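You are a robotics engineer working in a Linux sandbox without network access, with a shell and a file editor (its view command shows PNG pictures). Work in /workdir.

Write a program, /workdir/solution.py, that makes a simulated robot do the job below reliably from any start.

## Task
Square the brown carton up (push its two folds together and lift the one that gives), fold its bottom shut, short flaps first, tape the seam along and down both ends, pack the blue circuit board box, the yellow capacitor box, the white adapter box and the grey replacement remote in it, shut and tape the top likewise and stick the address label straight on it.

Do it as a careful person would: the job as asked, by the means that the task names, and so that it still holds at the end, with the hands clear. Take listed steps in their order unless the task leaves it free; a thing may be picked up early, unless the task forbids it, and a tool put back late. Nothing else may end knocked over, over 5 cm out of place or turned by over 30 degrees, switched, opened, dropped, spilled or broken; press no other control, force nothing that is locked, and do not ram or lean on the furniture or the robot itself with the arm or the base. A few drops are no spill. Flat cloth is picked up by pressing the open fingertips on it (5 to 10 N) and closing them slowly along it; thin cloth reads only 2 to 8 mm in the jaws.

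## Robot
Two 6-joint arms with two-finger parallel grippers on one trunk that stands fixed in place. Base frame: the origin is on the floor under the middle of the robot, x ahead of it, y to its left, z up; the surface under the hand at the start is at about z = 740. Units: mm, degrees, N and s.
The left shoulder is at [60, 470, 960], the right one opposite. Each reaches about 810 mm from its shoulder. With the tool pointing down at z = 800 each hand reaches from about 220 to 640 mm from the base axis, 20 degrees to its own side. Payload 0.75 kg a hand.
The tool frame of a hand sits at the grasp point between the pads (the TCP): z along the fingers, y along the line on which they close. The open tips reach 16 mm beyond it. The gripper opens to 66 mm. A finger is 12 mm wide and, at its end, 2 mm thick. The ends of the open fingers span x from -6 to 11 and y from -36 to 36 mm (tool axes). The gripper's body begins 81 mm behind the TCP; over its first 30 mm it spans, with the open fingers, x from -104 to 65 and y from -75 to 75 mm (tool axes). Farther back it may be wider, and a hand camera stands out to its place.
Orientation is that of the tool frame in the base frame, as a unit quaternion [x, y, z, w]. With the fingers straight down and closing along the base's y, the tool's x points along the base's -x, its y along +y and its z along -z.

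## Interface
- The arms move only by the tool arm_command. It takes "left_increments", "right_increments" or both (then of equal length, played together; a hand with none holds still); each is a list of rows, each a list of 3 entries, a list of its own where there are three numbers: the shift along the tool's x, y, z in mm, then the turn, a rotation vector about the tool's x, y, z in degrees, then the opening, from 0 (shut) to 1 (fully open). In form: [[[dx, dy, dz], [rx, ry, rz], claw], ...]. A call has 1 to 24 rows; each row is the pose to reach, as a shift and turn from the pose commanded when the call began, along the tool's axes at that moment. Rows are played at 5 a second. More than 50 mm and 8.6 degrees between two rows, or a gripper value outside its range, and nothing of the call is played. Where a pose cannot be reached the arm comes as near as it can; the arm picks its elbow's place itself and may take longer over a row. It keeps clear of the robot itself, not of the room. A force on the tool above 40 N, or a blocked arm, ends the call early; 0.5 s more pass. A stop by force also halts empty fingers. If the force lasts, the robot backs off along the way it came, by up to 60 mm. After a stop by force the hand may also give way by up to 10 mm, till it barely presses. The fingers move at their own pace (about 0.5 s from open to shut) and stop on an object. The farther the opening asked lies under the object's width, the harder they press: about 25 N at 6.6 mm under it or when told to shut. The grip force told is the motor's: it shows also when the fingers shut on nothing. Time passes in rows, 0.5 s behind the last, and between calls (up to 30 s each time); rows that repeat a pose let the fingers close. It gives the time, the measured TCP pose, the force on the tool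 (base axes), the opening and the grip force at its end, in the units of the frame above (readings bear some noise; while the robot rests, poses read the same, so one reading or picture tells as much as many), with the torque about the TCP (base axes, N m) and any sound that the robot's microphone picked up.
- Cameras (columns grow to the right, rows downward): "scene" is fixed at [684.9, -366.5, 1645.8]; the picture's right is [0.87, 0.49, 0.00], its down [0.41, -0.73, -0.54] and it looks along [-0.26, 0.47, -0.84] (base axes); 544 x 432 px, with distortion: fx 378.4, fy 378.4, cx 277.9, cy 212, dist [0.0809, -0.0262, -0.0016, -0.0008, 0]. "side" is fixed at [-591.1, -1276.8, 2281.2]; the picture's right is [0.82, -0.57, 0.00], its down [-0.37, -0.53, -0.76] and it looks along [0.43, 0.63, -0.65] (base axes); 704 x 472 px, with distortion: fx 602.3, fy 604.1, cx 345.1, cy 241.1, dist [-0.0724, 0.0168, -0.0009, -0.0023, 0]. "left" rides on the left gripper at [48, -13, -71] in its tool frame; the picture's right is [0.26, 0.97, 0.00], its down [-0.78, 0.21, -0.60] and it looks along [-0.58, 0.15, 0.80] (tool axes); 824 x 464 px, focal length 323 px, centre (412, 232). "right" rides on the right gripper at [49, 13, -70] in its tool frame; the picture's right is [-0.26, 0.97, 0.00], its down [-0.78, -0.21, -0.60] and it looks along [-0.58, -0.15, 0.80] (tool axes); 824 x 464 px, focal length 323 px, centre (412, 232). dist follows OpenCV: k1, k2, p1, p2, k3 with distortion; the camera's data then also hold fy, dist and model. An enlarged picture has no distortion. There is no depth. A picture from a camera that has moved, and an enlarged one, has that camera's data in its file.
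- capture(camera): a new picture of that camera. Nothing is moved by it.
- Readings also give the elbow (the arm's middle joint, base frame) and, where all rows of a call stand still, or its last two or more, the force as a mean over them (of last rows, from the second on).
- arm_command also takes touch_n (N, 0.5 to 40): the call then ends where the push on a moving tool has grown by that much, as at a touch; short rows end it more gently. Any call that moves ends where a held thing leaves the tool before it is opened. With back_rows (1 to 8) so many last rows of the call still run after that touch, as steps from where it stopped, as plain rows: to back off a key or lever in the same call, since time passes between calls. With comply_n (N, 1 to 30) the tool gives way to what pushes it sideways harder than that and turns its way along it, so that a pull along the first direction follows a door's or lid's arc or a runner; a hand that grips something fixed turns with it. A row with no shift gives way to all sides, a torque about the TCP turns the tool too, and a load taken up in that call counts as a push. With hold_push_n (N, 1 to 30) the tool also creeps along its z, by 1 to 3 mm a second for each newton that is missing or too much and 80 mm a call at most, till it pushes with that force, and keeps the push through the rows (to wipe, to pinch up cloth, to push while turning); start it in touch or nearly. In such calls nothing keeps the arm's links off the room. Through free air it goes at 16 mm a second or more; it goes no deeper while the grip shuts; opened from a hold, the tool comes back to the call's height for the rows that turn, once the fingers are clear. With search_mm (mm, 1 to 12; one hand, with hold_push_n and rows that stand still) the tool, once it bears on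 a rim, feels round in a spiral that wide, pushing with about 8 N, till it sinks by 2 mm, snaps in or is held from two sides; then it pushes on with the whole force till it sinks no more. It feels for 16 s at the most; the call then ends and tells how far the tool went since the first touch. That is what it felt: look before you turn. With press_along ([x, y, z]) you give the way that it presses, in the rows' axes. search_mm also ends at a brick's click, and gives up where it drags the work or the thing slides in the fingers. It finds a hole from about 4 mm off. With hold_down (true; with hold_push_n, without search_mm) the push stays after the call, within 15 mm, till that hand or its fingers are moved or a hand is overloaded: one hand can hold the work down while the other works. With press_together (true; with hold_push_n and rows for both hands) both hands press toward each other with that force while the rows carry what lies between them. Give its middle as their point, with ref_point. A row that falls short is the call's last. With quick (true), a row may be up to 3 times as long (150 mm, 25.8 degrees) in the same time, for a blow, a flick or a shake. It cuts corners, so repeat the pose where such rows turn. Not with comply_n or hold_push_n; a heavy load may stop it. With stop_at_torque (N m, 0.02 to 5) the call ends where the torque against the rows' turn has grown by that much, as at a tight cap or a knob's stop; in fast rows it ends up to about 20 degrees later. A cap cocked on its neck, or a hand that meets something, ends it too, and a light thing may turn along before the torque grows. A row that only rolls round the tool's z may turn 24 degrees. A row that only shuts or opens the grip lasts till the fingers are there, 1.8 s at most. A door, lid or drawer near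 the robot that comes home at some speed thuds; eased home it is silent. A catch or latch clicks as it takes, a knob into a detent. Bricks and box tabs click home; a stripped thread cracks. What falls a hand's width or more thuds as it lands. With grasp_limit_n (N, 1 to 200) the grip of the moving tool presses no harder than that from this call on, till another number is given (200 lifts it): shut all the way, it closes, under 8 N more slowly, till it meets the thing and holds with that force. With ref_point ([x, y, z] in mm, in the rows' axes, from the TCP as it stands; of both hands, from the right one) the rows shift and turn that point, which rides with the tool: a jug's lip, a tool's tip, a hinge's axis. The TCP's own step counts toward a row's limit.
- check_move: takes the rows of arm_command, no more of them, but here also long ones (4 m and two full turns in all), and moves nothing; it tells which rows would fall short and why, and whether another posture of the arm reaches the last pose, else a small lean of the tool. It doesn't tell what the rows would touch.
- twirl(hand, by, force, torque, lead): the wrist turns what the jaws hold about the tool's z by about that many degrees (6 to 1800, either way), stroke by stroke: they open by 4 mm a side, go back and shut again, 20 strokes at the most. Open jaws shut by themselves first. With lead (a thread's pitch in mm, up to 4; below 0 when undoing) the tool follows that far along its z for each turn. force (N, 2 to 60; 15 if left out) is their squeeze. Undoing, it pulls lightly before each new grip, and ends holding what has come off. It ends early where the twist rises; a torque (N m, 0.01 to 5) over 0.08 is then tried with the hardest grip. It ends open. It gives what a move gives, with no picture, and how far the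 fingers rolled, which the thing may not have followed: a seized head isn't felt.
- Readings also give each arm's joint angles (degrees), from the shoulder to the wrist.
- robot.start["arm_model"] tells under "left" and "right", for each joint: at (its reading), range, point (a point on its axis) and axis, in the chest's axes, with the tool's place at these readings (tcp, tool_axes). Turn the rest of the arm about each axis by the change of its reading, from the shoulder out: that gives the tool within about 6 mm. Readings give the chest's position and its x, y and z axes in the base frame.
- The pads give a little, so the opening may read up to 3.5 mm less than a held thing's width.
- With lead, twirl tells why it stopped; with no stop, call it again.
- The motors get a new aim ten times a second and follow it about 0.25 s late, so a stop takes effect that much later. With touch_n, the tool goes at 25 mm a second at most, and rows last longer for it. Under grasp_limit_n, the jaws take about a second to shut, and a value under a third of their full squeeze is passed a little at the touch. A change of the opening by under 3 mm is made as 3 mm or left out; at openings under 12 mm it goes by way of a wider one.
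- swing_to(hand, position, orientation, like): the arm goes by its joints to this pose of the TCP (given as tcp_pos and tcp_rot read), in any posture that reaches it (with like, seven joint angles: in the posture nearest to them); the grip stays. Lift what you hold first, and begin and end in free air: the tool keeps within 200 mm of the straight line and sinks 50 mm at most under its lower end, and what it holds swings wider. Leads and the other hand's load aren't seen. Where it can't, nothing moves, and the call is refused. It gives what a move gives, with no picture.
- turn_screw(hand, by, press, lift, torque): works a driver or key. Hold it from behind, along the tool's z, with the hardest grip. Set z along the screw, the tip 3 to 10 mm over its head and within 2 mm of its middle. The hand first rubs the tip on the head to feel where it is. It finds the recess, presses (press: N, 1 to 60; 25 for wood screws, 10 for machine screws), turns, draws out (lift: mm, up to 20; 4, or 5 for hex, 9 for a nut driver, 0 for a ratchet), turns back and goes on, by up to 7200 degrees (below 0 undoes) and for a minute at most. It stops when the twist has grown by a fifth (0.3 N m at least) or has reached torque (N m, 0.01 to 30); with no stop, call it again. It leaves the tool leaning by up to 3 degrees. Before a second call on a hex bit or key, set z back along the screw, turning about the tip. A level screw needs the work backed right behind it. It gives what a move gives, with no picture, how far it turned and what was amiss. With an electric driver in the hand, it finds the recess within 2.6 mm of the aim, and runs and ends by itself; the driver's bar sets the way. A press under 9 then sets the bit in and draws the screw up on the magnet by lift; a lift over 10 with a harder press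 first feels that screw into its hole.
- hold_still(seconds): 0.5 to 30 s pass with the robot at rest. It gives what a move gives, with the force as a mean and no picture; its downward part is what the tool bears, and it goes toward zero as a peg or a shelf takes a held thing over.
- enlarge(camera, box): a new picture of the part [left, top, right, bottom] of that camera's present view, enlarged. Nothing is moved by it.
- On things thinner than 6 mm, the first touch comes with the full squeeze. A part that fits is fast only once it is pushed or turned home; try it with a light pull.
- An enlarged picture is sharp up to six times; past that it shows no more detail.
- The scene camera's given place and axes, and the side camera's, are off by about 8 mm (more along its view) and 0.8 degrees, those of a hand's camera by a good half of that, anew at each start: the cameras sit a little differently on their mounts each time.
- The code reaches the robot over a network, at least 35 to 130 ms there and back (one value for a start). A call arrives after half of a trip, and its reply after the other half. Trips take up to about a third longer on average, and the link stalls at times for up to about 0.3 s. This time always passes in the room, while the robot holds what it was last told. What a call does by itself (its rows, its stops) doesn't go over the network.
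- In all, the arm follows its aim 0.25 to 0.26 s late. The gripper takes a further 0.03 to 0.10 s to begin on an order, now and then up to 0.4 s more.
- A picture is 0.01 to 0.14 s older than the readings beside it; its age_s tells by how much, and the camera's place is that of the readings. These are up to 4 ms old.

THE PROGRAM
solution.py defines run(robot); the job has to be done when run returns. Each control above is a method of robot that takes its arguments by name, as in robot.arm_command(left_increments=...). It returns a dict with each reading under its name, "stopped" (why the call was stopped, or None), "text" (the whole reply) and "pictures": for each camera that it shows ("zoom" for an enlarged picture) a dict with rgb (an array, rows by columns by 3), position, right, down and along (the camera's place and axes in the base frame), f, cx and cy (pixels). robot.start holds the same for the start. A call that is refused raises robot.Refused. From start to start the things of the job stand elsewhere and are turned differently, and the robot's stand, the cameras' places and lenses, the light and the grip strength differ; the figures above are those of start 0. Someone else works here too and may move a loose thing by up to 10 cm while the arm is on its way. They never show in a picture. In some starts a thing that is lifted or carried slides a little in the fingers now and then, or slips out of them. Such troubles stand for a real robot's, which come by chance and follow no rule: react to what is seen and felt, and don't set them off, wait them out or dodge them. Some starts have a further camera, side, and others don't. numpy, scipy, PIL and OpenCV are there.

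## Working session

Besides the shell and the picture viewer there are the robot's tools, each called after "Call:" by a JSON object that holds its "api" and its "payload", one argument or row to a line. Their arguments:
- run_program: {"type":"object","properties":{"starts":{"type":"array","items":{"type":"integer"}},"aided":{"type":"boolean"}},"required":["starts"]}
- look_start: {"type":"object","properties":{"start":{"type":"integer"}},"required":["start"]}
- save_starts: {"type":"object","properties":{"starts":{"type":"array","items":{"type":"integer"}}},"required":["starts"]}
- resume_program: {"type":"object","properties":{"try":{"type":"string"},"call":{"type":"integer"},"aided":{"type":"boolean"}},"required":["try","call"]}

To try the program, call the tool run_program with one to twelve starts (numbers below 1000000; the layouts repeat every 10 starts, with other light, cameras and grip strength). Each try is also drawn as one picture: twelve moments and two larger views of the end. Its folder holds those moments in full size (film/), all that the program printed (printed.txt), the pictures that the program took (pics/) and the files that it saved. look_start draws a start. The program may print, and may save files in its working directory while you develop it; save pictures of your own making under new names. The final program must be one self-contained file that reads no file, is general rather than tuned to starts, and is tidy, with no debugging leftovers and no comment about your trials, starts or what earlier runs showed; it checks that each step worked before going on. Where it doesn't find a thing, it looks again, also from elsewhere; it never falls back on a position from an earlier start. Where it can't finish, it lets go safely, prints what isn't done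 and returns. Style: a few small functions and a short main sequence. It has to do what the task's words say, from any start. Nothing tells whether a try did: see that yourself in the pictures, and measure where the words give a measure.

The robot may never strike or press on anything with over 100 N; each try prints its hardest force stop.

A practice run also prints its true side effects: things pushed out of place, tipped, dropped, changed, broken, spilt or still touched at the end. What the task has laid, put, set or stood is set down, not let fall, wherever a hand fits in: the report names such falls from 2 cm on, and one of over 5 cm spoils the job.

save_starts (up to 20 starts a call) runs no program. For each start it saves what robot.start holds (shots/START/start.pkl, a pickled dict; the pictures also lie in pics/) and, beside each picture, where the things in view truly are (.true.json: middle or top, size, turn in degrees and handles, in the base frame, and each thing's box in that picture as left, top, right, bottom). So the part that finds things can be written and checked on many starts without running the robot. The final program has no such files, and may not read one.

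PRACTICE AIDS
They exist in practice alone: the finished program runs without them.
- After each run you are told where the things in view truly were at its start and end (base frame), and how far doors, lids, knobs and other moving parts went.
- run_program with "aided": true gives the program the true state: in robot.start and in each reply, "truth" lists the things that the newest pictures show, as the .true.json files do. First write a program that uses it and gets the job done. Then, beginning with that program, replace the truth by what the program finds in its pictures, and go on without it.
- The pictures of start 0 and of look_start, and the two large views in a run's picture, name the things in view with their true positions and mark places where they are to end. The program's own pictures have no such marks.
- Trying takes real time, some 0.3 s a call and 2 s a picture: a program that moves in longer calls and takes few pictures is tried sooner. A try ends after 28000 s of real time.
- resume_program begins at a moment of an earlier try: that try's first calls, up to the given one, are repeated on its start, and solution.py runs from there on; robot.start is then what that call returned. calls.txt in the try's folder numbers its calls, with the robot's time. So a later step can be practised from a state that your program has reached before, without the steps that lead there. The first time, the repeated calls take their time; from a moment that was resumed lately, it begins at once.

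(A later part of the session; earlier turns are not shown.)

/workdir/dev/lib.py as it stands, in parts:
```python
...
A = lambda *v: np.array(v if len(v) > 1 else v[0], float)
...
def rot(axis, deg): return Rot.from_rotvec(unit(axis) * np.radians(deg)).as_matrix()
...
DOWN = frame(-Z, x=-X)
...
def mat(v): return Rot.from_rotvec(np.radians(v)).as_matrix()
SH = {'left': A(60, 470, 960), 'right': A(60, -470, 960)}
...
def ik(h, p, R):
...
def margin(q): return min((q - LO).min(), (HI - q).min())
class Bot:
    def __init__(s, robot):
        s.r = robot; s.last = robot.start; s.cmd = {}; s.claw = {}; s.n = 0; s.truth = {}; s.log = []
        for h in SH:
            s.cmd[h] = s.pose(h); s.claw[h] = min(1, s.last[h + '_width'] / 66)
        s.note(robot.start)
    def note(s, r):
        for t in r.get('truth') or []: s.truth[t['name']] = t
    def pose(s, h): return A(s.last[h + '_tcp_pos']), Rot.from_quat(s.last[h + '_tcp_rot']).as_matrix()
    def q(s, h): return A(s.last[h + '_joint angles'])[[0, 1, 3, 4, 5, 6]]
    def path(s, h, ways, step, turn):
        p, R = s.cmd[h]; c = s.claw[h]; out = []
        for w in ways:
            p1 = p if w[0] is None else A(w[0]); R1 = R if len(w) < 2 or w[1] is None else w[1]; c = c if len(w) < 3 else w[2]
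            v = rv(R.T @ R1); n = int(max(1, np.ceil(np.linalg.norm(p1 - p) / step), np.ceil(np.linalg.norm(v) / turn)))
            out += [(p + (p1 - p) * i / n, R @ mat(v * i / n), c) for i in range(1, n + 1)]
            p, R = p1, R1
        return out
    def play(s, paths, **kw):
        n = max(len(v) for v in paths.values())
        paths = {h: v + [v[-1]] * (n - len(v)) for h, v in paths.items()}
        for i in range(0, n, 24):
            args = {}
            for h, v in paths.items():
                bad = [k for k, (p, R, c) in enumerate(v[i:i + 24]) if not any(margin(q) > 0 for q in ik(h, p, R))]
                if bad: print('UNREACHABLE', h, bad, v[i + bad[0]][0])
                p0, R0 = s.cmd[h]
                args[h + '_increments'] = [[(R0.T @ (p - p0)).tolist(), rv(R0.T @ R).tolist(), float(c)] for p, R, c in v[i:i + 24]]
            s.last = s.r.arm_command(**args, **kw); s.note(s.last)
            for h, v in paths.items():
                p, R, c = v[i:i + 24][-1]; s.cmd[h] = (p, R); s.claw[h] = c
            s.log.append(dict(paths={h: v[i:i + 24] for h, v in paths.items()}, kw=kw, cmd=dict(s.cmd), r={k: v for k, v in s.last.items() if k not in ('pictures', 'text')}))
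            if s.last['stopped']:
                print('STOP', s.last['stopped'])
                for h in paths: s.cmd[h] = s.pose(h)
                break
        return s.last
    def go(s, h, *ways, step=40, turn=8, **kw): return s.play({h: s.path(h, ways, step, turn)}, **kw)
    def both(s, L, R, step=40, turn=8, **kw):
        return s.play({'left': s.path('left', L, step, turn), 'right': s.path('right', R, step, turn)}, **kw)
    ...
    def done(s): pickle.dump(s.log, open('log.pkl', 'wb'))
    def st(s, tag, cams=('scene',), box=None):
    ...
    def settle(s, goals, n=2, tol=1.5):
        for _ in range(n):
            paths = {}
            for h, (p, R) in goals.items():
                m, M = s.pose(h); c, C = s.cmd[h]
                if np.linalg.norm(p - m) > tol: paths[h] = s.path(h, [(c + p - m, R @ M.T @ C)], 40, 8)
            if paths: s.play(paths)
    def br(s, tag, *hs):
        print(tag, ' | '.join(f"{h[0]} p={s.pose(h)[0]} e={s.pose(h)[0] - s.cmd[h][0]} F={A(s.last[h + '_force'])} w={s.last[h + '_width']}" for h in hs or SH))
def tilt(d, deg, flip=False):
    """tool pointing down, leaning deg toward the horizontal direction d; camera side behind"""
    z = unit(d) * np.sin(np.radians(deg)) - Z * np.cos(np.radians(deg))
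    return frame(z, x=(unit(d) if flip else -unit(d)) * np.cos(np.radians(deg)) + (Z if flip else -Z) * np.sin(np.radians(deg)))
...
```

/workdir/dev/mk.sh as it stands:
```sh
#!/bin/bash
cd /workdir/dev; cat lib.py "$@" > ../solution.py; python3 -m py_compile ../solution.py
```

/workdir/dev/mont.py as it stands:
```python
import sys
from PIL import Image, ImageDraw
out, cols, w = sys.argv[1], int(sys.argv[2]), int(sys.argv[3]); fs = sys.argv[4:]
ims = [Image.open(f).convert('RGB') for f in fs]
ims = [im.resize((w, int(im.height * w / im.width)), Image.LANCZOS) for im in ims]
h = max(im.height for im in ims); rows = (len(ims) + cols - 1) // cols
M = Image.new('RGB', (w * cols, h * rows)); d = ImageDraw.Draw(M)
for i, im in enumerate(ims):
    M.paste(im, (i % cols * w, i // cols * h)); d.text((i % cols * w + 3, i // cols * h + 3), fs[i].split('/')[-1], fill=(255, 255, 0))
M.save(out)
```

Call:
{"api": "run_program", "payload": {
  "starts": [9],
  "aided": true
}}

```text
start 9: the program ran to its end; ended at 13 s after 15 calls; force stops 0; side effects: so gun is still touched; picture: runs/004_start9/film.png
truly, at the start (base frame, mm): brown carton middle [502.0, 215.0, 742.0], turned -90.0 degrees; blue circuit board box middle [363.0, 502.0, 753.0], turned -114.0 degrees; brown carton inside top [457.0, 215.0, 818.0], turned -90.0 degrees; yellow capacitor box middle [492.0, 550.0, 755.0], turned -37.0 degrees; white adapter box middle [484.0, 421.0, 757.0], turned -75.0 degrees; grey replacement remote middle [468.0, -314.0, 749.0], turned 9.0 degrees; address label middle [672.0, 475.0, 815.0], turned -90.0 degrees; brown carton back bottom flap middle [413.0, 65.0, 751.0], turned to 0.0 degrees (shut 90.0, open 0.0); brown carton right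 bottom flap middle [417.0, 30.0, 744.0], turned to -0.0 degrees (shut 90.0, open 0.0); brown carton back wall middle [502.0, 65.0, 751.0], turned to 178.0 degrees (shut 90.0, open 0.0); brown carton right wall middle [502.0, 30.0, 744.0], turned to 2.0 degrees (shut 90.0, open 0.0); brown carton front bottom flap middle [413.0, 215.0, 742.0], turned to 0.0 degrees (shut 90.0, open 0.0); brown carton left bottom flap middle [417.0, 250.0, 748.0], turned to 0.0 degrees (shut 90.0, open 0.0); red tape gun middle [511.0, -140.0, 769.0], turned 0.0 degrees; brown carton back top flap middle [591.0, 65.0, 751.0], turned to 0.0 degrees (shut 90.0, open 0.0); brown carton left wall middle [502.0, 250.0, 748.0], turned to 2.0 degrees (shut 90.0, open 0.0)
truly, at the end (base frame, mm): brown carton middle [502.0, 215.0, 742.0], turned -90.0 degrees; blue circuit board box middle [363.0, 502.0, 753.0], turned -114.0 degrees; brown carton inside top [457.0, 215.0, 818.0], turned -90.0 degrees; yellow capacitor box middle [492.0, 550.0, 755.0], turned -37.0 degrees; white adapter box middle [484.0, 421.0, 757.0], turned -75.0 degrees; grey replacement remote middle [468.0, -314.0, 749.0], turned 9.0 degrees; address label middle [672.0, 475.0, 815.0], turned -90.0 degrees; brown carton left wall middle [502.0, 250.0, 748.0], turned to 2.0 degrees (shut 90.0, open 0.0); brown carton right wall middle [502.0, 30.0, 744.0], turned to 2.0 degrees (shut 90.0, open 0.0); red tape gun middle [506.0, -159.0, 772.0], turned -8.0 degrees; brown carton left bottom flap middle [417.0, 250.0, 748.0], turned to 0.0 degrees (shut 90.0, open 0.0); brown carton left top flap middle [587.0, 250.0, 748.0], turned to 0.0 degrees (shut 90.0, open 0.0); brown carton right bottom flap middle [417.0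, 30.0, 744.0], turned to -0.0 degrees (shut 90.0, open 0.0); brown carton back wall middle [502.0, 65.0, 751.0], turned to 178.0 degrees (shut 90.0, open 0.0); brown carton front bottom flap middle [413.0, 215.0, 742.0], turned to 0.0 degrees (shut 90.0, open 0.0); brown carton back top flap middle [591.0, 65.0, 751.0], turned to 0.0 degrees (shut 90.0, open 0.0)
truly, parts that move: brown carton back bottom flap turns from 90 (shut) to 0 (open) degrees: 0 at the start, 0 to 0 on the way, 0 at the end; brown carton right bottom flap turns from 90 (shut) to 0 (open) degrees: -0 at the start, -0 to -0 on the way, -0 at the end; brown carton back wall turns from 90 (shut) to 0 (open) degrees: 178 at the start, 178 to 178 on the way, 178 at the end; brown carton right wall turns from 90 (shut) to 0 (open) degrees: 2 at the start, 2 to 2 on the way, 2 at the end; brown carton front bottom flap turns from 90 (shut) to 0 (open) degrees: 0 at the start, 0 to 0 on the way, 0 at the end; brown carton left bottom flap turns from 90 (shut) to 0 (open) degrees: 0 at the start, 0 to 0 on the way, 0 at the end; brown carton back top flap turns from 90 (shut) to 0 (open) degrees: 0 at the start, 0 to 0 on the way, 0 at the end; brown carton left wall turns from 90 (shut) to 0 (open) degrees: 2 at the start, 2 to 2 on the way, 2 at the end
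near l p=[503.7 342.6 775.6] e=[ 1.7 -2.3  3.7] F=[ 1.1 -0.9  3.1] w=53.0 | r p=[503.4 -61.2 787.8] e=[ 1.4  8.  17.8] F=[-0.6  1.2  6.4] w=53.1
settled l p=[501.8 345.  771. ] e=[ 1.5 -2.3  2.8] F=[-2.5  0.5  2.4] w=53.0 | r p=[500.9 -67.9 765.7] e=[-1.  10.4  9.6] F=[5.7 6.8 4.9] w=53.0
near C[502, 215, 742] y-90 t0 bw=178 fbf=0 ftf=0 lbf=0 ltf=0 lw=2 rbf=-0 rw=2
dn l p=[501.  345.3 766.7] e=[ 0.7 -2.   2.5] F=[-0.9  0.2  2.9] w=53.0 | r p=[501.4 -67.7 765.7] e=[-0.5 10.6 13.6] F=[1.  3.2 6.4] w=52.8
dn l p=[501.2 345.5 763.2] e=[ 0.9 -1.8  3. ] F=[-0.3 -0.1  2.4] w=53.0 | r p=[502.1 -67.2 764.9] e=[ 0.2 11.1 16.8] F=[-3.5  1.4  8. ] w=52.9
dn l p=[501.1 345.4 759.1] e=[ 0.8 -1.9  2.9] F=[-1.   0.6  2.3] w=53.0 | r p=[502.2 -67.2 761.3] e=[ 0.3 11.1 17.2] F=[-0.6  2.2  8.2] w=52.9
dn l p=[501.9 345.5 758.6] e=[ 1.6 -1.8  6.4] F=[-3.9  2.4 10.4] w=52.3 | r p=[502.8 -66.9 761.2] e=[ 0.9 11.4 21.1] F=[-6.3 -1.6 12. ] w=52.6
dn l p=[502.3 345.6 758.3] e=[ 2.  -1.7 10.1] F=[-6.7  2.8 15.7] w=51.7 | r p=[503.6 -66.2 760.7] e=[ 1.7 12.1 24.6] F=[-9.7 -4.3 14.6] w=52.4
down C[502, 215, 742] y-90 t0 btf=0 bw=178 fbf=0 lbf=0 ltf=0 lw=2 rbf=-0 rw=2
```

```bash
cd /workdir/runs/004_start9; python3 ../../dev/mont.py /workdir/pics/m.png 3 600 0[0-5]*.png
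```

```text
(no output)
```

View /workdir/pics/m.png

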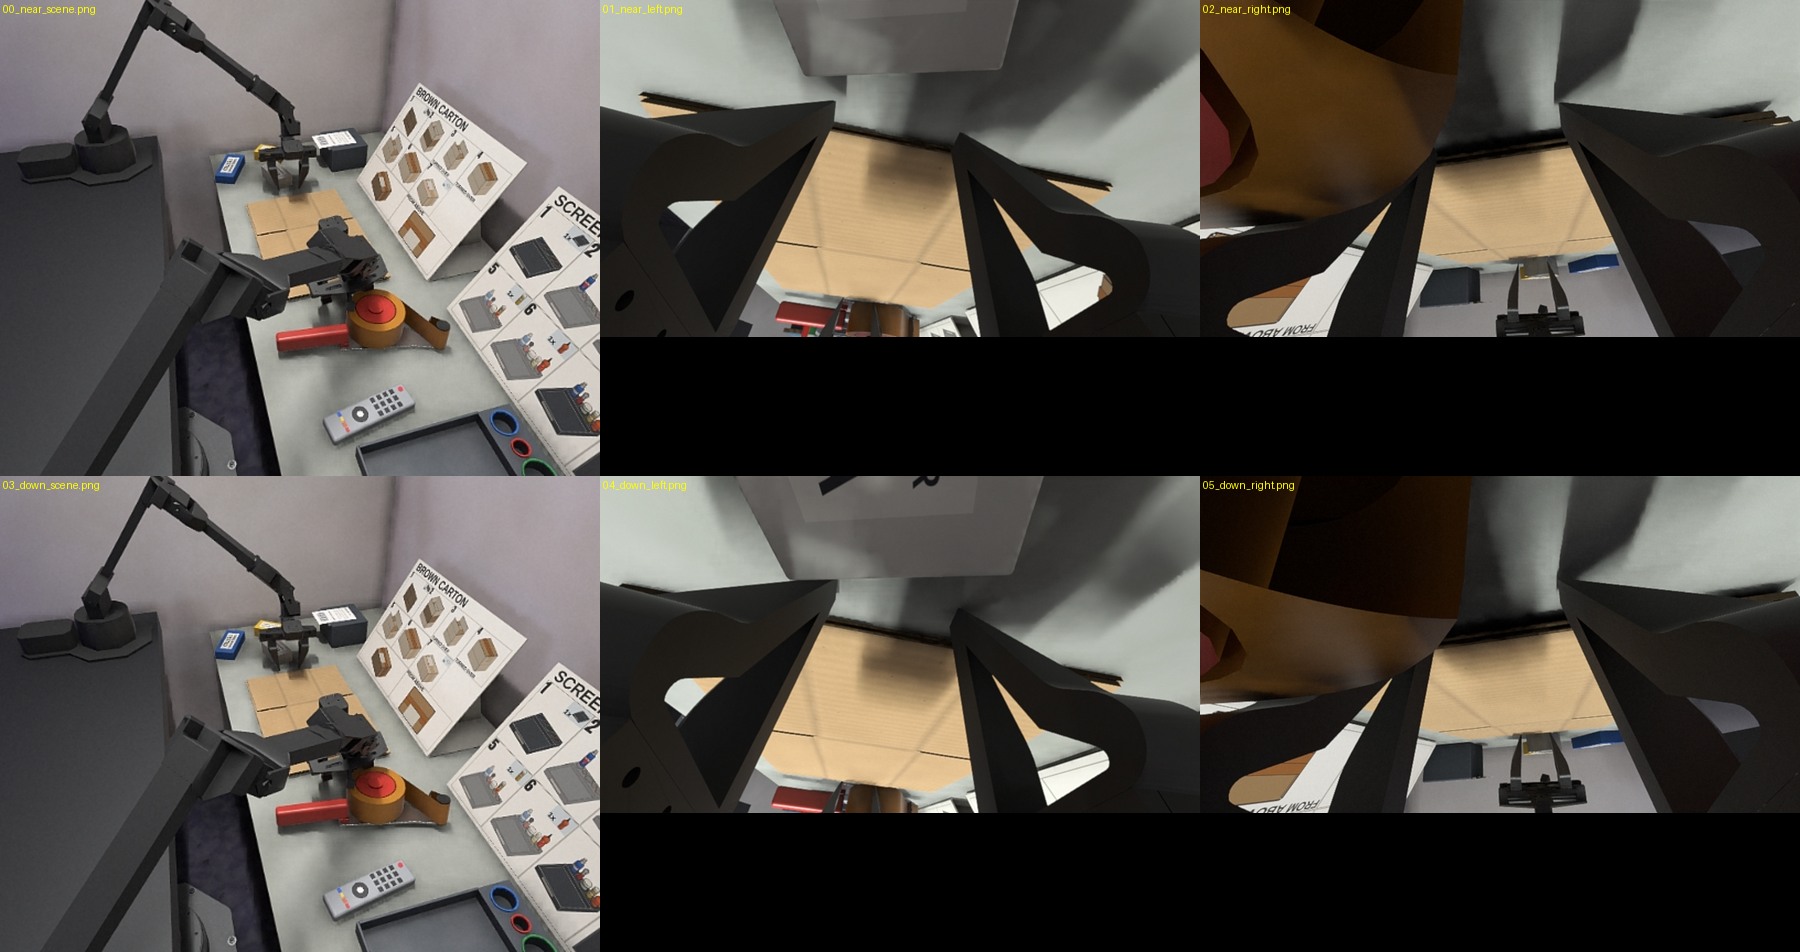

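```bash
cd /workdir/dev; python3 - <<'EOF'
s=open('lib.py').read()
s=s.replace("""        s.note(robot.start)
""","""        s.note(robot.start)
        if RESUME:
            for h in SH: s.cmd[h] = (A(RESUME[h][0]), A(RESUME[h][1])); s.claw[h] = RESUME[h][2]
""")
s=s.replace("class Bot:","RESUME = None\nclass Bot:")
s=s.replace("if s.last['stopped']:\n                print('STOP', s.last['stopped'])\n                for h in paths: s.cmd[h] = s.pose(h)\n","if s.last['stopped']:\n                print('STOP', s.last['stopped'])\n                for h in paths: s.cmd[h] = s.pose(h)\n                s.log[-1]['cmd'] = dict(s.cmd)\n")
s=s.replace("cmd=dict(s.cmd), r=","cmd=dict(s.cmd), claw=dict(s.claw), r=")
open('lib.py','w').write(s)
EOF
cat > mk.py <<'EOF'
#!/usr/bin/env python3
"""mk.py exp.py [run_prefix call]"""
import sys, pickle, glob, py_compile, os
os.chdir('/workdir/dev')
src = open('lib.py').read()
if len(sys.argv) > 2:
    d = glob.glob(f'/workdir/runs/{int(sys.argv[2]):03d}_*')[0]
    calls = [l.split() for l in open(d + '/calls.txt')]
    n = int(sys.argv[3]) if len(sys.argv) > 3 else int(calls[-1][0])
    t = float([c for c in calls if int(c[0]) == n][0][1])
    log = [e for e in pickle.load(open(d + '/log.pkl', 'rb')) if e['r']['time_s'] <= t + 0.051]
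    e = log[-1]; print('resume', os.path.basename(d), n, t, e['r']['time_s'])
    R = {h: (e['cmd'][h][0].tolist(), e['cmd'][h][1].tolist(), e.get('claw', {h: 0.8})[h]) for h in e['cmd']}
    src = src.replace('RESUME = None', 'RESUME = ' + repr(R))
open('../solution.py', 'w').write(src + open(sys.argv[1]).read()); py_compile.compile('../solution.py', doraise=True)
EOF
chmod +x mk.py; cat ../runs/004_start9/calls.txt | tr '\n' ';'
cat > e3.py <<'EOF'
def run(robot):
    b = Bot(robot); u = Y
    L0 = b.cmd['left'][0] + Z * 6; R0 = b.cmd['right'][0] + Z * 18
    b.both([(L0,)], [(R0,)]); b.br('up')
    L0 = L0 - u * 10; R0 = R0 + u * 25
    b.both([(L0,)], [(R0,)], step=5); b.br('in'); b.st('in')
    R0 = R0 + u * 8
    b.both([(L0,)], [(R0,)], step=5); b.br('in')
    a0 = 2
    for a1 in (10, 25, 45):
        ways = [(R0 + u * 150 * (1 - np.cos(np.radians(a))) + Z * 150 * (np.sin(np.radians(a)) - 0.035),) for a in np.arange(a0 + 1, a1 + .1, 2)]
        b.go('right', *ways); a0 = a1
        b.br(f'a{a1}'); b.st(f'a{a1}', ('scene', 'right'))
    b.done()
EOF
./mk.py e3.py 4 15
```

```text
1 3.0 s arm_command;2 4.9 s arm_command;3 5.7 s arm_command;4 6.5 s arm_command;5 6.6 s capture;6 6.9 s capture;7 7.3 s capture;8 8.5 s arm_command;9 9.3 s arm_command;10 10.1 s arm_command;11 10.9 s arm_command;12 11.8 s arm_command;13 11.9 s capture;14 12.2 s capture;15 12.6 s capture;resume 004_start9 15 12.6 11.8
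```

Call:
{"api": "resume_program", "payload": {
  "try": "004_start9",
  "call": 15,
  "aided": true
}}

```text
start 9: the program ran to its end; ended at 25 s after 13 calls; force stops 0; side effects: so carton is still touched; so carton right is still touched; so carton left is still touched; picture: runs/005_start9/film.png
truly, at the start (base frame, mm): brown carton middle [502.0, 215.0, 742.0], turned -90.0 degrees; blue circuit board box middle [363.0, 502.0, 753.0], turned -114.0 degrees; brown carton inside top [457.0, 215.0, 818.0], turned -90.0 degrees; yellow capacitor box middle [492.0, 550.0, 755.0], turned -37.0 degrees; white adapter box middle [484.0, 421.0, 757.0], turned -75.0 degrees; grey replacement remote middle [468.0, -314.0, 749.0], turned 9.0 degrees; address label middle [672.0, 475.0, 815.0], turned -90.0 degrees; brown carton back bottom flap middle [413.0, 65.0, 751.0], turned to 0.0 degrees (shut 90.0, open 0.0); brown carton right bottom flap middle [417.0, 30.0, 744.0], turned to -0.0 degrees (shut 90.0, open 0.0); brown carton back wall middle [502.0, 65.0, 751.0], turned to 178.0 degrees (shut 90.0, open 0.0); brown carton right wall middle [502.0, 30.0, 744.0], turned to 2.0 degrees (shut 90.0, open 0.0); brown carton front bottom flap middle [413.0, 215.0, 742.0], turned to 0.0 degrees (shut 90.0, open 0.0); brown carton left bottom flap middle [417.0, 250.0, 748.0], turned to 0.0 degrees (shut 90.0, open 0.0); red tape gun middle [511.0, -140.0, 769.0], turned 0.0 degrees; brown carton back top flap middle [591.0, 65.0, 751.0], turned to 0.0 degrees (shut 90.0, open 0.0); brown carton left wall middle [502.0, 250.0, 748.0], turned to 2.0 degrees (shut 90.0, open 0.0)
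truly, at the end (base frame, mm): brown carton middle [508.0, 229.0, 771.0], turned -86.0 degrees; blue circuit board box middle [363.0, 502.0, 753.0], turned -114.0 degrees; brown carton inside top [462.0, 246.0, 845.0], turned -86.0 degrees; yellow capacitor box middle [492.0, 550.0, 755.0], turned -37.0 degrees; white adapter box middle [484.0, 421.0, 757.0], turned -75.0 degrees; grey replacement remote middle [468.0, -314.0, 749.0], turned 9.0 degrees; address label middle [672.0, 475.0, 815.0], turned -90.0 degrees; brown carton left wall middle [506.0, 264.0, 768.0], turned to 2.0 degrees (shut 90.0, open 0.0); brown carton right wall middle [520.0, 51.0, 824.0], turned to 2.0 degrees (shut 90.0, open 0.0); brown carton left top flap middle [591.0, 269.0, 768.0], turned to 0.0 degrees (shut 90.0, open 0.0); brown carton left bottom flap middle [421.0, 259.0, 768.0], turned to 0.0 degrees (shut 90.0, open 0.0); brown carton right bottom flap middle [435.0, 46.0, 824.0], turned to -0.0 degrees (shut 90.0, open 0.0); brown carton back wall middle [517.0, 87.0, 821.0], turned to 178.0 degrees (shut 90.0, open 0.0); brown carton right top flap middle [604.0, 57.0, 824.0], turned to -0.0 degrees (shut 90.0, open 0.0); brown carton front top flap middle [597.0, 234.0, 772.0], turned to -0.0 degrees (shut 90.0, open 0.0); brown carton front bottom flap middle [420.0, 223.0, 771.0], turned to 0.0 degrees (shut 90.0, open 0.0)
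truly, parts that move: brown carton back bottom flap turns from 90 (shut) to 0 (open) degrees: 0 at the start, 0 to 0 on the way, 0 at the end; brown carton right bottom flap turns from 90 (shut) to 0 (open) degrees: -0 at the start, -0 to -0 on the way, -0 at the end; brown carton back wall turns from 90 (shut) to 0 (open) degrees: 178 at the start, 178 to 178 on the way, 178 at the end; brown carton right wall turns from 90 (shut) to 0 (open) degrees: 2 at the start, 2 to 2 on the way, 2 at the end; brown carton front bottom flap turns from 90 (shut) to 0 (open) degrees: 0 at the start, 0 to 0 on the way, 0 at the end; brown carton left bottom flap turns from 90 (shut) to 0 (open) degrees: 0 at the start, 0 to 0 on the way, 0 at the end; brown carton back top flap turns from 90 (shut) to 0 (open) degrees: 0 at the start, 0 to 0 on the way, 0 at the end; brown carton left wall turns from 90 (shut) to 0 (open) degrees: 2 at the start, 2 to 2 on the way, 2 at the end
up l p=[501.8 345.5 758.5] e=[ 1.5 -1.8  4.3] F=[-4.9  1.8 12.6] w=52.0 | r p=[502.3 -67.4 760.5] e=[ 0.4 10.9  6.4] F=[6.9 7.6 4.8] w=53.3
in l p=[501.7 344.7 758.5] e=[1.4 7.4 4.3] F=[-9.4  7.3 10.1] w=52.0 | r p=[501.9 -53.  759.3] e=[0.  0.3 5.2] F=[-10.1  -8.3   2.7] w=53.0
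in C[501, 217, 742] y-89 t0 bbf=0 bw=178 lbf=0 ltf=0 lw=2 rbf=-0 rtf=-0 rw=2
in l p=[501.9 344.4 758.6] e=[1.6 7.1 4.4] F=[-9.5  6.4  9.1] w=52.2 | r p=[503.4 -45.5 759.7] e=[ 1.5 -0.2  5.6] F=[-9.7 -8.1  2.2] w=53.0
a10 l p=[501.4 340.1 758.7] e=[1.1 2.8 4.5] F=[-5.4  2.9  6.3] w=53.0 | r p=[499.3 -48.6 759.3] e=[ -2.6  -5.1 -13. ] F=[-3.4 -5.1 -2.3] w=53.0
a10 C[501, 221, 742] y-90 t0 bbf=0 bw=178 lbf=0 ltf=0 lw=2 rbf=-0 rtf=-0 rw=2
a25 l p=[502.7 341.7 758.7] e=[2.4 4.4 4.5] F=[-4.6  4.8  6. ] w=52.9 | r p=[502.6 -44.7 785.2] e=[  0.7 -13.5 -27. ] F=[ 0.2 -4.8 -4.7] w=53.0
a25 C[502, 223, 750] y-89 t4 bw=178 ftf=0 lbf=0 ltf=0 lw=2 rbf=-0 rtf=-0 rw=2
a45 l p=[504.  345.2 758.5] e=[3.7 7.9 4.3] F=[-4.   7.8 10.3] w=52.7 | r p=[523.2 -28.5 857.1] e=[ 21.3 -25.3   4.1] F=[-13.6 -26.5   3.9] w=53.3
a45 C[508, 229, 771] y-86 t16 bw=178 fbf=0 ftf=-0 lbf=0 ltf=0 lw=2 rbf=-0 rtf=-0 rw=2
```

```bash
cd /workdir/runs/005_start9; python3 ../../dev/mont.py /workdir/pics/m.png 3 600 0[135]*.png 0[246]*.png; cat calls.txt | tr '\n' ';'
```

```text
1 3.0 s arm_command;2 4.9 s arm_command;3 5.7 s arm_command;4 6.5 s arm_command;5 6.6 s capture;6 6.9 s capture;7 7.3 s capture;8 8.5 s arm_command;9 9.3 s arm_command;10 10.1 s arm_command;11 10.9 s arm_command;12 11.8 s arm_command;13 11.9 s capture;14 12.2 s capture;15 12.6 s capture;16 13.5 s arm_command;17 15.1 s arm_command;18 15.2 s capture;19 16.4 s arm_command;20 17.8 s arm_command;21 18.0 s capture;22 18.3 s capture;23 20.8 s arm_command;24 20.9 s capture;25 21.2 s capture;26 24.2 s arm_command;27 24.3 s capture;28 24.6 s capture;
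```

View /workdir/pics/m.png

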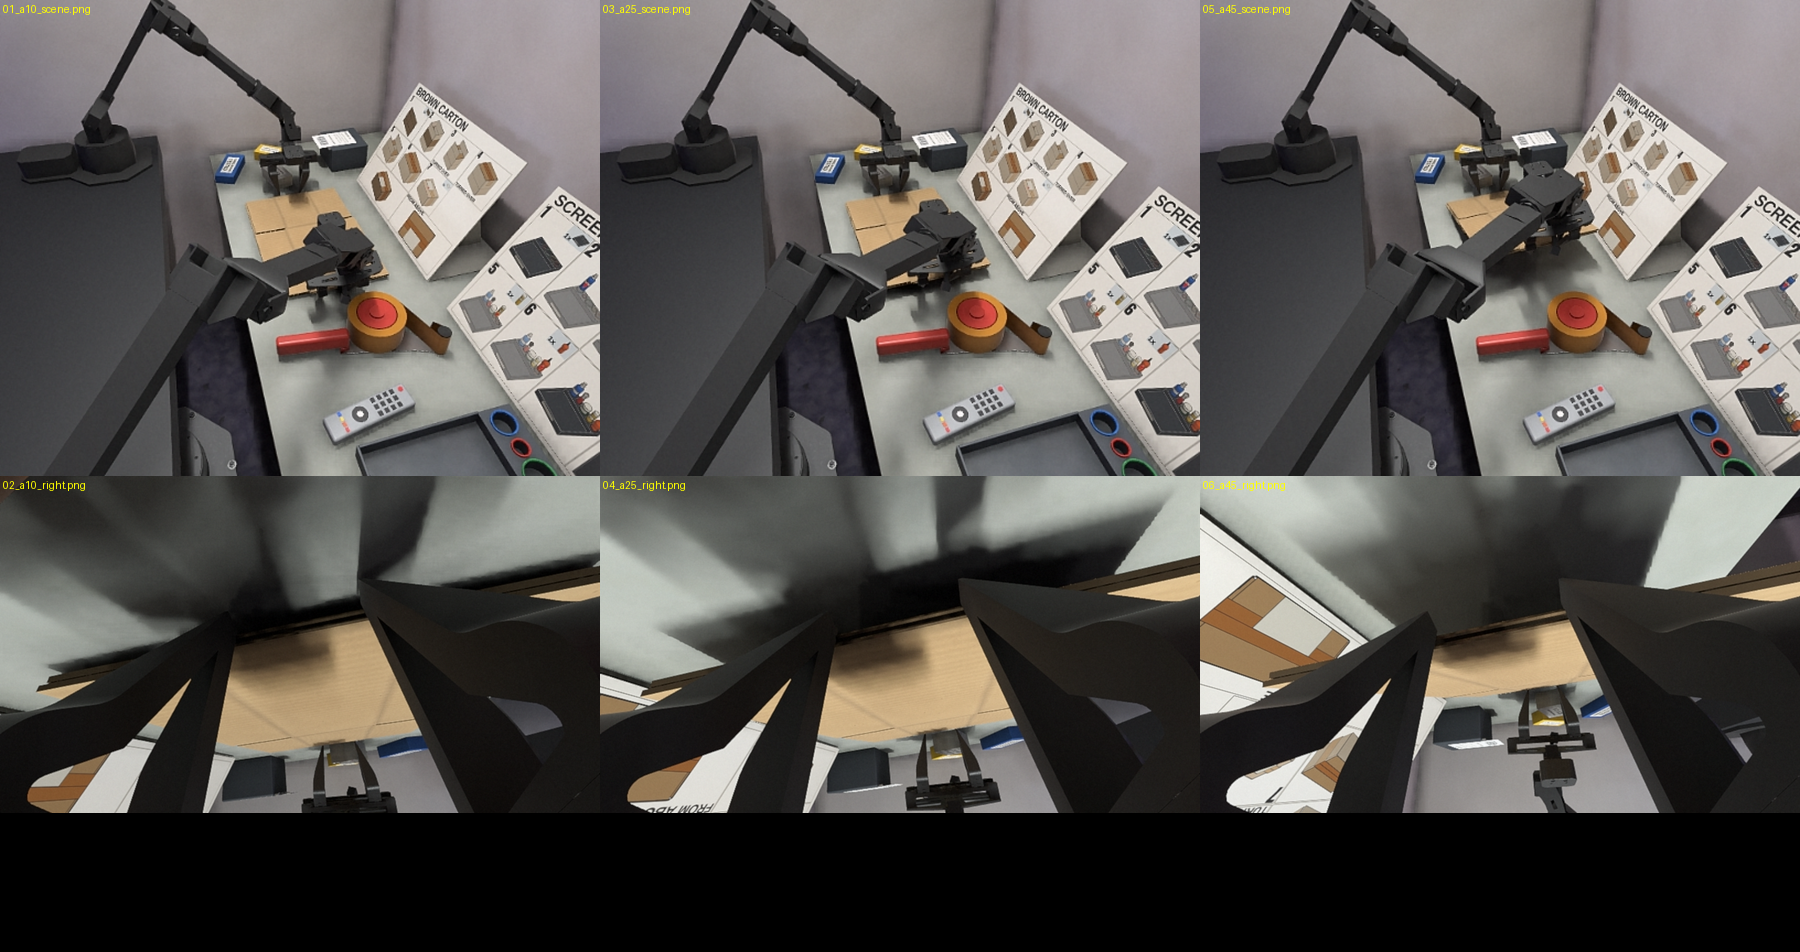

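```bash
cd /workdir/dev; cat > e3.py <<'EOF'
def run(robot):
    b = Bot(robot); u = Y
    for k in range(7):
        b.both([(b.cmd['left'][0] - u * (4 if k < 3 else 0),)], [(b.cmd['right'][0] + u * 12 - Z * 2,)], step=4)
        b.br(f'k{k}'); b.st(f'k{k}', ('scene',))
    b.done()
EOF
./mk.py e3.py 5 28
```

```text
resume 005_start9 28 24.6 24.2
```

Call:
{"api": "resume_program", "payload": {
  "try": "005_start9",
  "call": 28,
  "aided": true
}}

```text
start 9: the program ran to its end; ended at 35 s after 14 calls; force stops 0; side effects: so carton is still touched; so carton right is still touched; so carton left is still touched; so adapter is still touched; picture: runs/006_start9/film.png
truly, at the start (base frame, mm): brown carton middle [502.0, 215.0, 742.0], turned -90.0 degrees; blue circuit board box middle [363.0, 502.0, 753.0], turned -114.0 degrees; brown carton inside top [457.0, 215.0, 818.0], turned -90.0 degrees; yellow capacitor box middle [492.0, 550.0, 755.0], turned -37.0 degrees; white adapter box middle [484.0, 421.0, 757.0], turned -75.0 degrees; grey replacement remote middle [468.0, -314.0, 749.0], turned 9.0 degrees; address label middle [672.0, 475.0, 815.0], turned -90.0 degrees; brown carton back bottom flap middle [413.0, 65.0, 751.0], turned to 0.0 degrees (shut 90.0, open 0.0); brown carton right bottom flap middle [417.0, 30.0, 744.0], turned to -0.0 degrees (shut 90.0, open 0.0); brown carton back wall middle [502.0, 65.0, 751.0], turned to 178.0 degrees (shut 90.0, open 0.0); brown carton right wall middle [502.0, 30.0, 744.0], turned to 2.0 degrees (shut 90.0, open 0.0); brown carton front bottom flap middle [413.0, 215.0, 742.0], turned to 0.0 degrees (shut 90.0, open 0.0); brown carton left bottom flap middle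 [417.0, 250.0, 748.0], turned to 0.0 degrees (shut 90.0, open 0.0); red tape gun middle [511.0, -140.0, 769.0], turned 0.0 degrees; brown carton back top flap middle [591.0, 65.0, 751.0], turned to 0.0 degrees (shut 90.0, open 0.0); brown carton left wall middle [502.0, 250.0, 748.0], turned to 2.0 degrees (shut 90.0, open 0.0)
truly, at the end (base frame, mm): brown carton middle [517.0, 235.0, 770.0], turned -84.0 degrees; blue circuit board box middle [363.0, 502.0, 753.0], turned -114.0 degrees; brown carton inside top [471.0, 250.0, 844.0], turned -84.0 degrees; yellow capacitor box middle [492.0, 550.0, 755.0], turned -37.0 degrees; white adapter box middle [484.0, 421.0, 757.0], turned -75.0 degrees; grey replacement remote middle [468.0, -314.0, 749.0], turned 9.0 degrees; address label middle [672.0, 475.0, 815.0], turned -90.0 degrees; brown carton left wall middle [513.0, 270.0, 767.0], turned to 2.0 degrees (shut 90.0, open 0.0); brown carton right wall middle [537.0, 58.0, 820.0], turned to 2.0 degrees (shut 90.0, open 0.0); brown carton left top flap middle [598.0, 280.0, 767.0], turned to 0.0 degrees (shut 90.0, open 0.0); brown carton left bottom flap middle [429.0, 261.0, 767.0], turned to 0.0 degrees (shut 90.0, open 0.0); brown carton right bottom flap middle [453.0, 48.0, 820.0], turned to -0.0 degrees (shut 90.0, open 0.0); brown carton back wall middle [533.0, 93.0, 818.0], turned to 178.0 degrees (shut 90.0, open 0.0); brown carton right top flap middle [621.0, 67.0, 820.0], turned to -0.0 degrees (shut 90.0, open 0.0); brown carton front top flap middle [605.0, 245.0, 770.0], turned to -0.0 degrees (shut 90.0, open 0.0); brown carton front bottom flap middle [429.0, 225.0, 770.0], turned to 0.0 degrees (shut 90.0, open 0.0)
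truly, parts that move: brown carton back bottom flap turns from 90 (shut) to 0 (open) degrees: 0 at the start, 0 to 0 on the way, 0 at the end; brown carton right bottom flap turns from 90 (shut) to 0 (open) degrees: -0 at the start, -0 to -0 on the way, -0 at the end; brown carton back wall turns from 90 (shut) to 0 (open) degrees: 178 at the start, 178 to 178 on the way, 178 at the end; brown carton right wall turns from 90 (shut) to 0 (open) degrees: 2 at the start, 2 to 2 on the way, 2 at the end; brown carton front bottom flap turns from 90 (shut) to 0 (open) degrees: 0 at the start, 0 to 0 on the way, 0 at the end; brown carton left bottom flap turns from 90 (shut) to 0 (open) degrees: 0 at the start, 0 to 0 on the way, 0 at the end; brown carton back top flap turns from 90 (shut) to 0 (open) degrees: 0 at the start, 0 to 0 on the way, 0 at the end; brown carton left wall turns from 90 (shut) to 0 (open) degrees: 2 at the start, 2 to 2 on the way, 2 at the end
k0 l p=[505.3 348.4 758.5] e=[ 5.  15.1  4.3] F=[-4.9 13.1 11.4] w=52.5 | r p=[531.5 -25.4 856.3] e=[ 29.6 -34.2   5.3] F=[-11.5 -31.7   6.2] w=53.4
k0 C[512, 232, 771] y-85 t16 bw=178 fbf=0 ftf=-0 lbf=0 ltf=0 lw=2 rbf=-0 rtf=-0 rw=2
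UNREACHABLE right [2, 3] [501.9  17.8 849.5]
k1 l p=[506.3 350.2 758.2] e=[ 6.  20.9  4. ] F=[-2.1 16.9 11.7] w=52.3 | r p=[537.  -24.1 855.7] e=[ 35.1 -44.9   6.7] F=[ -1.7 -28.4   9. ] w=53.4
k1 C[514, 233, 771] y-84 t15 bw=178 fbf=0 ftf=-0 lbf=0 ltf=0 lw=2 rbf=-0 rtf=-0 rw=2
UNREACHABLE right [0, 1, 2, 3] [501.9  23.8 848.5]
k2 l p=[506.6 350.4 758.3] e=[ 6.3 25.1  4.1] F=[-8.3 18.6  9.8] w=52.4 | r p=[538.6 -24.3 855. ] e=[ 36.7 -57.1   8. ] F=[  1.1 -26.8   8.7] w=53.3
k2 C[515, 234, 771] y-84 t15 bw=178 fbf=0 ftf=-0 lbf=0 ltf=0 lw=2 rbf=-0 rtf=-0 rw=2
UNREACHABLE right [0, 1, 2, 3] [501.9  35.8 846.5]
k3 l p=[506.8 350.7 758.3] e=[ 6.5 25.4  4.1] F=[-6.6 19.6 10.8] w=52.4 | r p=[540.  -24.7 853.1] e=[ 38.1 -69.5   8.1] F=[  1.  -26.1   9.7] w=53.3
k3 C[516, 234, 770] y-84 t15 bw=178 fbf=0 ftf=-0 lbf=0 ltf=0 lw=2 rbf=-0 rtf=-0 rw=2
UNREACHABLE right [0, 1, 2, 3] [501.9  47.8 844.5]
k4 l p=[507.1 350.9 758.2] e=[ 6.8 25.6  4. ] F=[-6.5 19.5 10.7] w=52.4 | r p=[540.5 -24.7 852.9] e=[ 38.6 -81.5   9.9] F=[  3.  -26.6  10.6] w=53.2
k4 C[516, 234, 770] y-84 t15 bw=178 fbf=0 ftf=-0 lbf=0 ltf=0 lw=2 rbf=-0 rtf=-0 rw=2
UNREACHABLE right [0, 1, 2, 3] [501.9  59.8 842.5]
k5 l p=[507.3 351.2 758.2] e=[ 7.  25.9  4. ] F=[-6.7 19.5  9.9] w=52.4 | r p=[541.1 -24.7 852.7] e=[ 39.2 -93.5  11.7] F=[  3.3 -27.    9.8] w=53.2
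k5 C[516, 234, 770] y-84 t15 bw=178 fbf=0 ftf=-0 lbf=0 ltf=0 lw=2 rbf=-0 rtf=-0 rw=2
UNREACHABLE right [0, 1, 2, 3] [501.9  71.8 840.5]
k6 l p=[507.5 351.6 758.4] e=[ 7.2 26.3  4.2] F=[-5.4 20.5  9.6] w=52.4 | r p=[542.9 -24.4 853.2] e=[  41.  -105.2   14.2] F=[  4.4 -28.   10.1] w=53.2
k6 C[517, 235, 770] y-84 t15 bw=178 fbf=0 ftf=-0 lbf=0 ltf=0 lw=2 rbf=-0 rtf=-0 rw=2
```

```bash
cd /workdir/dev; cat > e2.py <<'EOF'
def run(robot):
    b = Bot(robot)
    t = b.truth['brown carton']; c = A(t['centre']); c[2] = 740
    u = rot(Z, t['yaw'] + 180) @ X; v = np.cross(u, Z)
    RR = tilt(u, 0); RL = tilt(-u, 0)
    tip = A(-6, 0, 16)
    pr = c - u * 270 + Z * 3; pl = c + u * 117 + Z * 3
    b.both([(pl + Z * 90 - RL @ tip, RL, 0.8)], [(pr + Z * 120 - RR @ tip, RR, 0.8)])
    b.both([(pl + Z * 15 - RL @ tip, RL)], [(pr + Z * 15 - RR @ tip, RR)], step=20)
    b.br('near')
    b.settle({'left': (pl + Z * 15 - RL @ tip, RL), 'right': (pr + Z * 15 - RR @ tip, RR)})
    b.br('settled')
    b.both([(b.cmd['left'][0] - Z * 17,)], [(b.cmd['right'][0] - Z * 17,)], step=5); b.br('dn')
    b.st('down', ('scene', 'left', 'right'))
    for k in range(7):
        b.both([(b.cmd['left'][0] - u * 8,)], [(b.cmd['right'][0] + u * 8,)], step=4)
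        b.br(f'k{k}'); b.st(f'k{k}', ('scene',))
    b.st('end', ('left', 'right'))
    b.done()
EOF
./mk.py e2.py
```

```text
(no output)
```

Call:
{"api": "run_program", "payload": {
  "starts": [8],
  "aided": true
}}

```text
start 8: the program ran to its end; ended at 17 s after 23 calls; force stops 1, the hardest at 40 N; side effects: so carton back is still touched; so carton left is still touched; picture: runs/007_start8/film.png
truly, at the start (base frame, mm): brown carton middle [412.0, 220.0, 742.0], turned -91.0 degrees; blue circuit board box middle [409.0, 531.0, 753.0], turned -24.0 degrees; brown carton inside top [367.0, 221.0, 818.0], turned -91.0 degrees; yellow capacitor box middle [395.0, 393.0, 755.0], turned -31.0 degrees; white adapter box middle [513.0, 410.0, 757.0], turned -62.0 degrees; grey replacement remote middle [383.0, -254.0, 749.0], turned 172.0 degrees; address label middle [653.0, 489.0, 815.0], turned -105.0 degrees; brown carton back bottom flap middle [321.0, 71.0, 751.0], turned to 0.0 degrees (shut 90.0, open 0.0); brown carton right bottom flap middle [325.0, 36.0, 744.0], turned to -0.0 degrees (shut 90.0, open 0.0); brown carton back wall middle [410.0, 70.0, 751.0], turned to 178.0 degrees (shut 90.0, open 0.0); brown carton right wall middle [410.0, 35.0, 744.0], turned to 2.0 degrees (shut 90.0, open 0.0); brown carton right top flap middle [494.0, 34.0, 744.0], turned to -0.0 degrees (shut 90.0, open 0.0); brown carton front bottom flap middle [323.0, 221.0, 742.0], turned to 0.0 degrees (shut 90.0, open 0.0); brown carton back top flap middle [499.0, 69.0, 751.0], turned to 0.0 degrees (shut 90.0, open 0.0); red tape gun middle [442.0, -138.0, 769.0], turned 0.0 degrees; brown carton left bottom flap middle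 [327.0, 256.0, 748.0], turned to 0.0 degrees (shut 90.0, open 0.0)
truly, at the end (base frame, mm): brown carton middle [418.0, 223.0, 742.0], turned -89.0 degrees; blue circuit board box middle [409.0, 531.0, 753.0], turned -24.0 degrees; brown carton inside top [374.0, 222.0, 819.0], turned -89.0 degrees; yellow capacitor box middle [314.0, 391.0, 755.0], turned -32.0 degrees; white adapter box middle [513.0, 410.0, 757.0], turned -62.0 degrees; grey replacement remote middle [383.0, -254.0, 749.0], turned 172.0 degrees; address label middle [653.0, 489.0, 815.0], turned -105.0 degrees; brown carton left wall middle [418.0, 258.0, 748.0], turned to 2.0 degrees (shut 90.0, open 0.0); brown carton right wall middle [421.0, 37.0, 744.0], turned to 2.0 degrees (shut 90.0, open 0.0); red tape gun middle [442.0, -138.0, 769.0], turned 0.0 degrees; brown carton right top flap middle [506.0, 39.0, 744.0], turned to 0.0 degrees (shut 90.0, open 0.0); brown carton left top flap middle [502.0, 259.0, 748.0], turned to 0.0 degrees (shut 90.0, open 0.0); brown carton left bottom flap middle [333.0, 256.0, 749.0], turned to 0.0 degrees (shut 90.0, open 0.0); brown carton back wall middle [421.0, 73.0, 751.0], turned to 178.0 degrees (shut 90.0, open 0.0); brown carton right bottom flap middle [337.0, 36.0, 744.0], turned to -0.0 degrees (shut 90.0, open 0.0); brown carton back top flap middle [510.0, 74.0, 751.0], turned to 0.0 degrees (shut 90.0, open 0.0)
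truly, parts that move: brown carton back bottom flap turns from 90 (shut) to 0 (open) degrees: 0 at the start, 0 to 0 on the way, 0 at the end; brown carton right bottom flap turns from 90 (shut) to 0 (open) degrees: -0 at the start, -0 to -0 on the way, -0 at the end; brown carton back wall turns from 90 (shut) to 0 (open) degrees: 178 at the start, 178 to 178 on the way, 178 at the end; brown carton right wall turns from 90 (shut) to 0 (open) degrees: 2 at the start, 2 to 2 on the way, 2 at the end; brown carton right top flap turns from 90 (shut) to 0 (open) degrees: -0 at the start, -0 to -0 on the way, 0 at the end; brown carton front bottom flap turns from 90 (shut) to 0 (open) degrees: 0 at the start, 0 to 0 on the way, 0 at the end; brown carton back top flap turns from 90 (shut) to 0 (open) degrees: 0 at the start, 0 to 0 on the way, 0 at the end; brown carton left bottom flap turns from 90 (shut) to 0 (open) degrees: 0 at the start, 0 to 0 on the way, 0 at the end
near l p=[417.8 343.2 779.6] e=[3.7 0.2 5.6] F=[ 1.7 -0.2  3.5] w=52.9 | r p=[407.8 -51.8 783.9] e=[0.6 4.2 9.9] F=[0.5 1.2 3. ] w=52.9
settled l p=[415.2 343.4 774.1] e=[4.7 0.6 5.7] F=[ 1.9 -1.3  3.3] w=52.9 | r p=[407.1 -55.6 774.5] e=[ 0.5  4.5 10.4] F=[0.4 1.4 3. ] w=52.9
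dn l p=[414.3 342.5 756.9] e=[ 3.8 -0.3  5.5] F=[1.4 0.  2.7] w=52.9 | r p=[407.1 -56.3 759. ] e=[ 0.5  3.8 11.9] F=[-2.4 -3.1  8.8] w=53.1
down C[412, 220, 742] y-91 t0 bw=178 ftf=0 lbf=0 ltf=0 lw=2 rbf=-0 rtf=-0 rw=2
k0 l p=[413.3 341.1 756. ] e=[2.9 6.3 4.6] F=[-5.9  6.8  6.7] w=52.9 | r p=[410.  -52.8 759.2] e=[ 3.3 -0.7 12.1] F=[ -9.7 -14.4   8.9] w=53.3
k0 C[412, 220, 742] y-91 t0 btf=0 bw=178 lbf=0 ltf=0 lw=2 rbf=-0 rtf=-0 rw=2
k1 l p=[413.1 335.1 756.3] e=[2.9 8.3 4.9] F=[-6.9  8.3 10.5] w=52.9 | r p=[412.2 -47.2 759.4] e=[ 5.4 -3.1 12.3] F=[ -7.4 -13.4   7.6] w=53.1
k1 C[412, 220, 742] y-91 t0 btf=0 bw=178 lbf=0 ltf=0 lw=2 rbf=-0 rtf=-0 rw=2
k2 l p=[413.3 332.3 756. ] e=[ 3.2 13.5  4.6] F=[-7.3 13.2  8.3] w=52.7 | r p=[413.9 -44.7 758.9] e=[ 6.9 -8.6 11.8] F=[-12.5 -23.   13.6] w=53.8
k2 C[412, 220, 742] y-91 t0 btf=0 bw=178 lbf=0 ltf=0 lw=2 rbf=-0 rtf=-0 rw=2
STOP stopped in row 2 (right hand): the force on the tool passed its limit at 40 N (the readings are from after the stop); the commanded pose is now the measured one
k3 l p=[413.8 332.2 756.1] e=[0. 0. 0.] F=[-0.6  0.8  4.8] w=52.3 | r p=[414.7 -44.4 758.5] e=[0. 0. 0.] F=[5.5 7.9 5.8] w=53.8
k3 C[412, 220, 742] y-91 t0 btf=0 bw=178 lbf=0 ltf=0 lw=2 rbf=-0 rtf=-0 rw=2
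k4 l p=[413.7 332.5 756.3] e=[0.  8.3 0.2] F=[-4.7  9.5  2. ] w=52.3 | r p=[419.3 -44.  761.1] e=[ 4.5 -7.6  2.6] F=[ -9.3 -17.4   2. ] w=53.1
k4 C[414, 220, 742] y-90 t0 btf=0 bw=178 lbf=0 ltf=0 lw=2 rbf=-0 rtf=-0 rw=2
k5 l p=[414.5 333.8 756.8] e=[ 1.  17.6  0.7] F=[-6.4 17.1  2. ] w=52.3 | r p=[423.  -42.5 758.8] e=[  8.  -14.1   0.3] F=[-11.5 -26.1   3.6] w=53.3
k5 C[416, 222, 742] y-89 t0 btf=0 bw=178 lbf=0 ltf=0 lw=2 rbf=-0 rtf=-0 rw=2
k6 l p=[416.2 334.2 756.7] e=[ 2.8 26.   0.6] F=[-7.  25.4  3.6] w=52.3 | r p=[427.2 -41.8 758.6] e=[ 12.1 -21.4   0.1] F=[-12.7 -33.1   4.9] w=53.8
k6 C[418, 223, 742] y-89 t0 btf=0 bw=178 lbf=0 ltf=0 lw=2 rbf=-0 rtf=0 rw=2
end C[418, 223, 742] y-89 t0 btf=0 bw=178 lbf=0 ltf=0 lw=2 rbf=-0 rtf=0 rw=2
```

```bash
cd /workdir/dev; cat > e4.py <<'EOF'
def run(robot):
    b = Bot(robot); rng = np.random.default_rng(int(b.pose('left')[0][0]))
    def pick(h):
        sg = 1 if h == 'left' else -1
        while True:
            p = A(rng.uniform(280, 520), sg * rng.uniform(130, 440), rng.uniform(900, 1080))
            R = mat(A(rng.uniform(-35, 35), rng.uniform(-45, 15), 0)) @ rot(Z, rng.uniform(-90, 90)) @ DOWN
            path = b.path(h, [(p, R)], 40, 8)
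            if all(ik(h, P, Q) and margin(ik(h, P, Q)[0]) > 8 and ik(h, P, Q)[0][4] > 20 and ik(h, P, Q)[0][2] > 35 for P, Q, c in path): return p, R
    for i in range(24):
        b.both([pick('left')], [pick('right')])
        for k in range(2):
            d = {h: (b.cmd[h][0] + rng.normal(0, 8, 3), mat(rng.normal(0, 1.5, 3)) @ b.cmd[h][1]) for h in SH}
            b.both([d['left']], [d['right']])
        if i % 4 == 0: b.both([(None,)] * 8, [(None,)] * 8)
    b.done()
EOF
./mk.py e4.py
```

```text
(no output)
```

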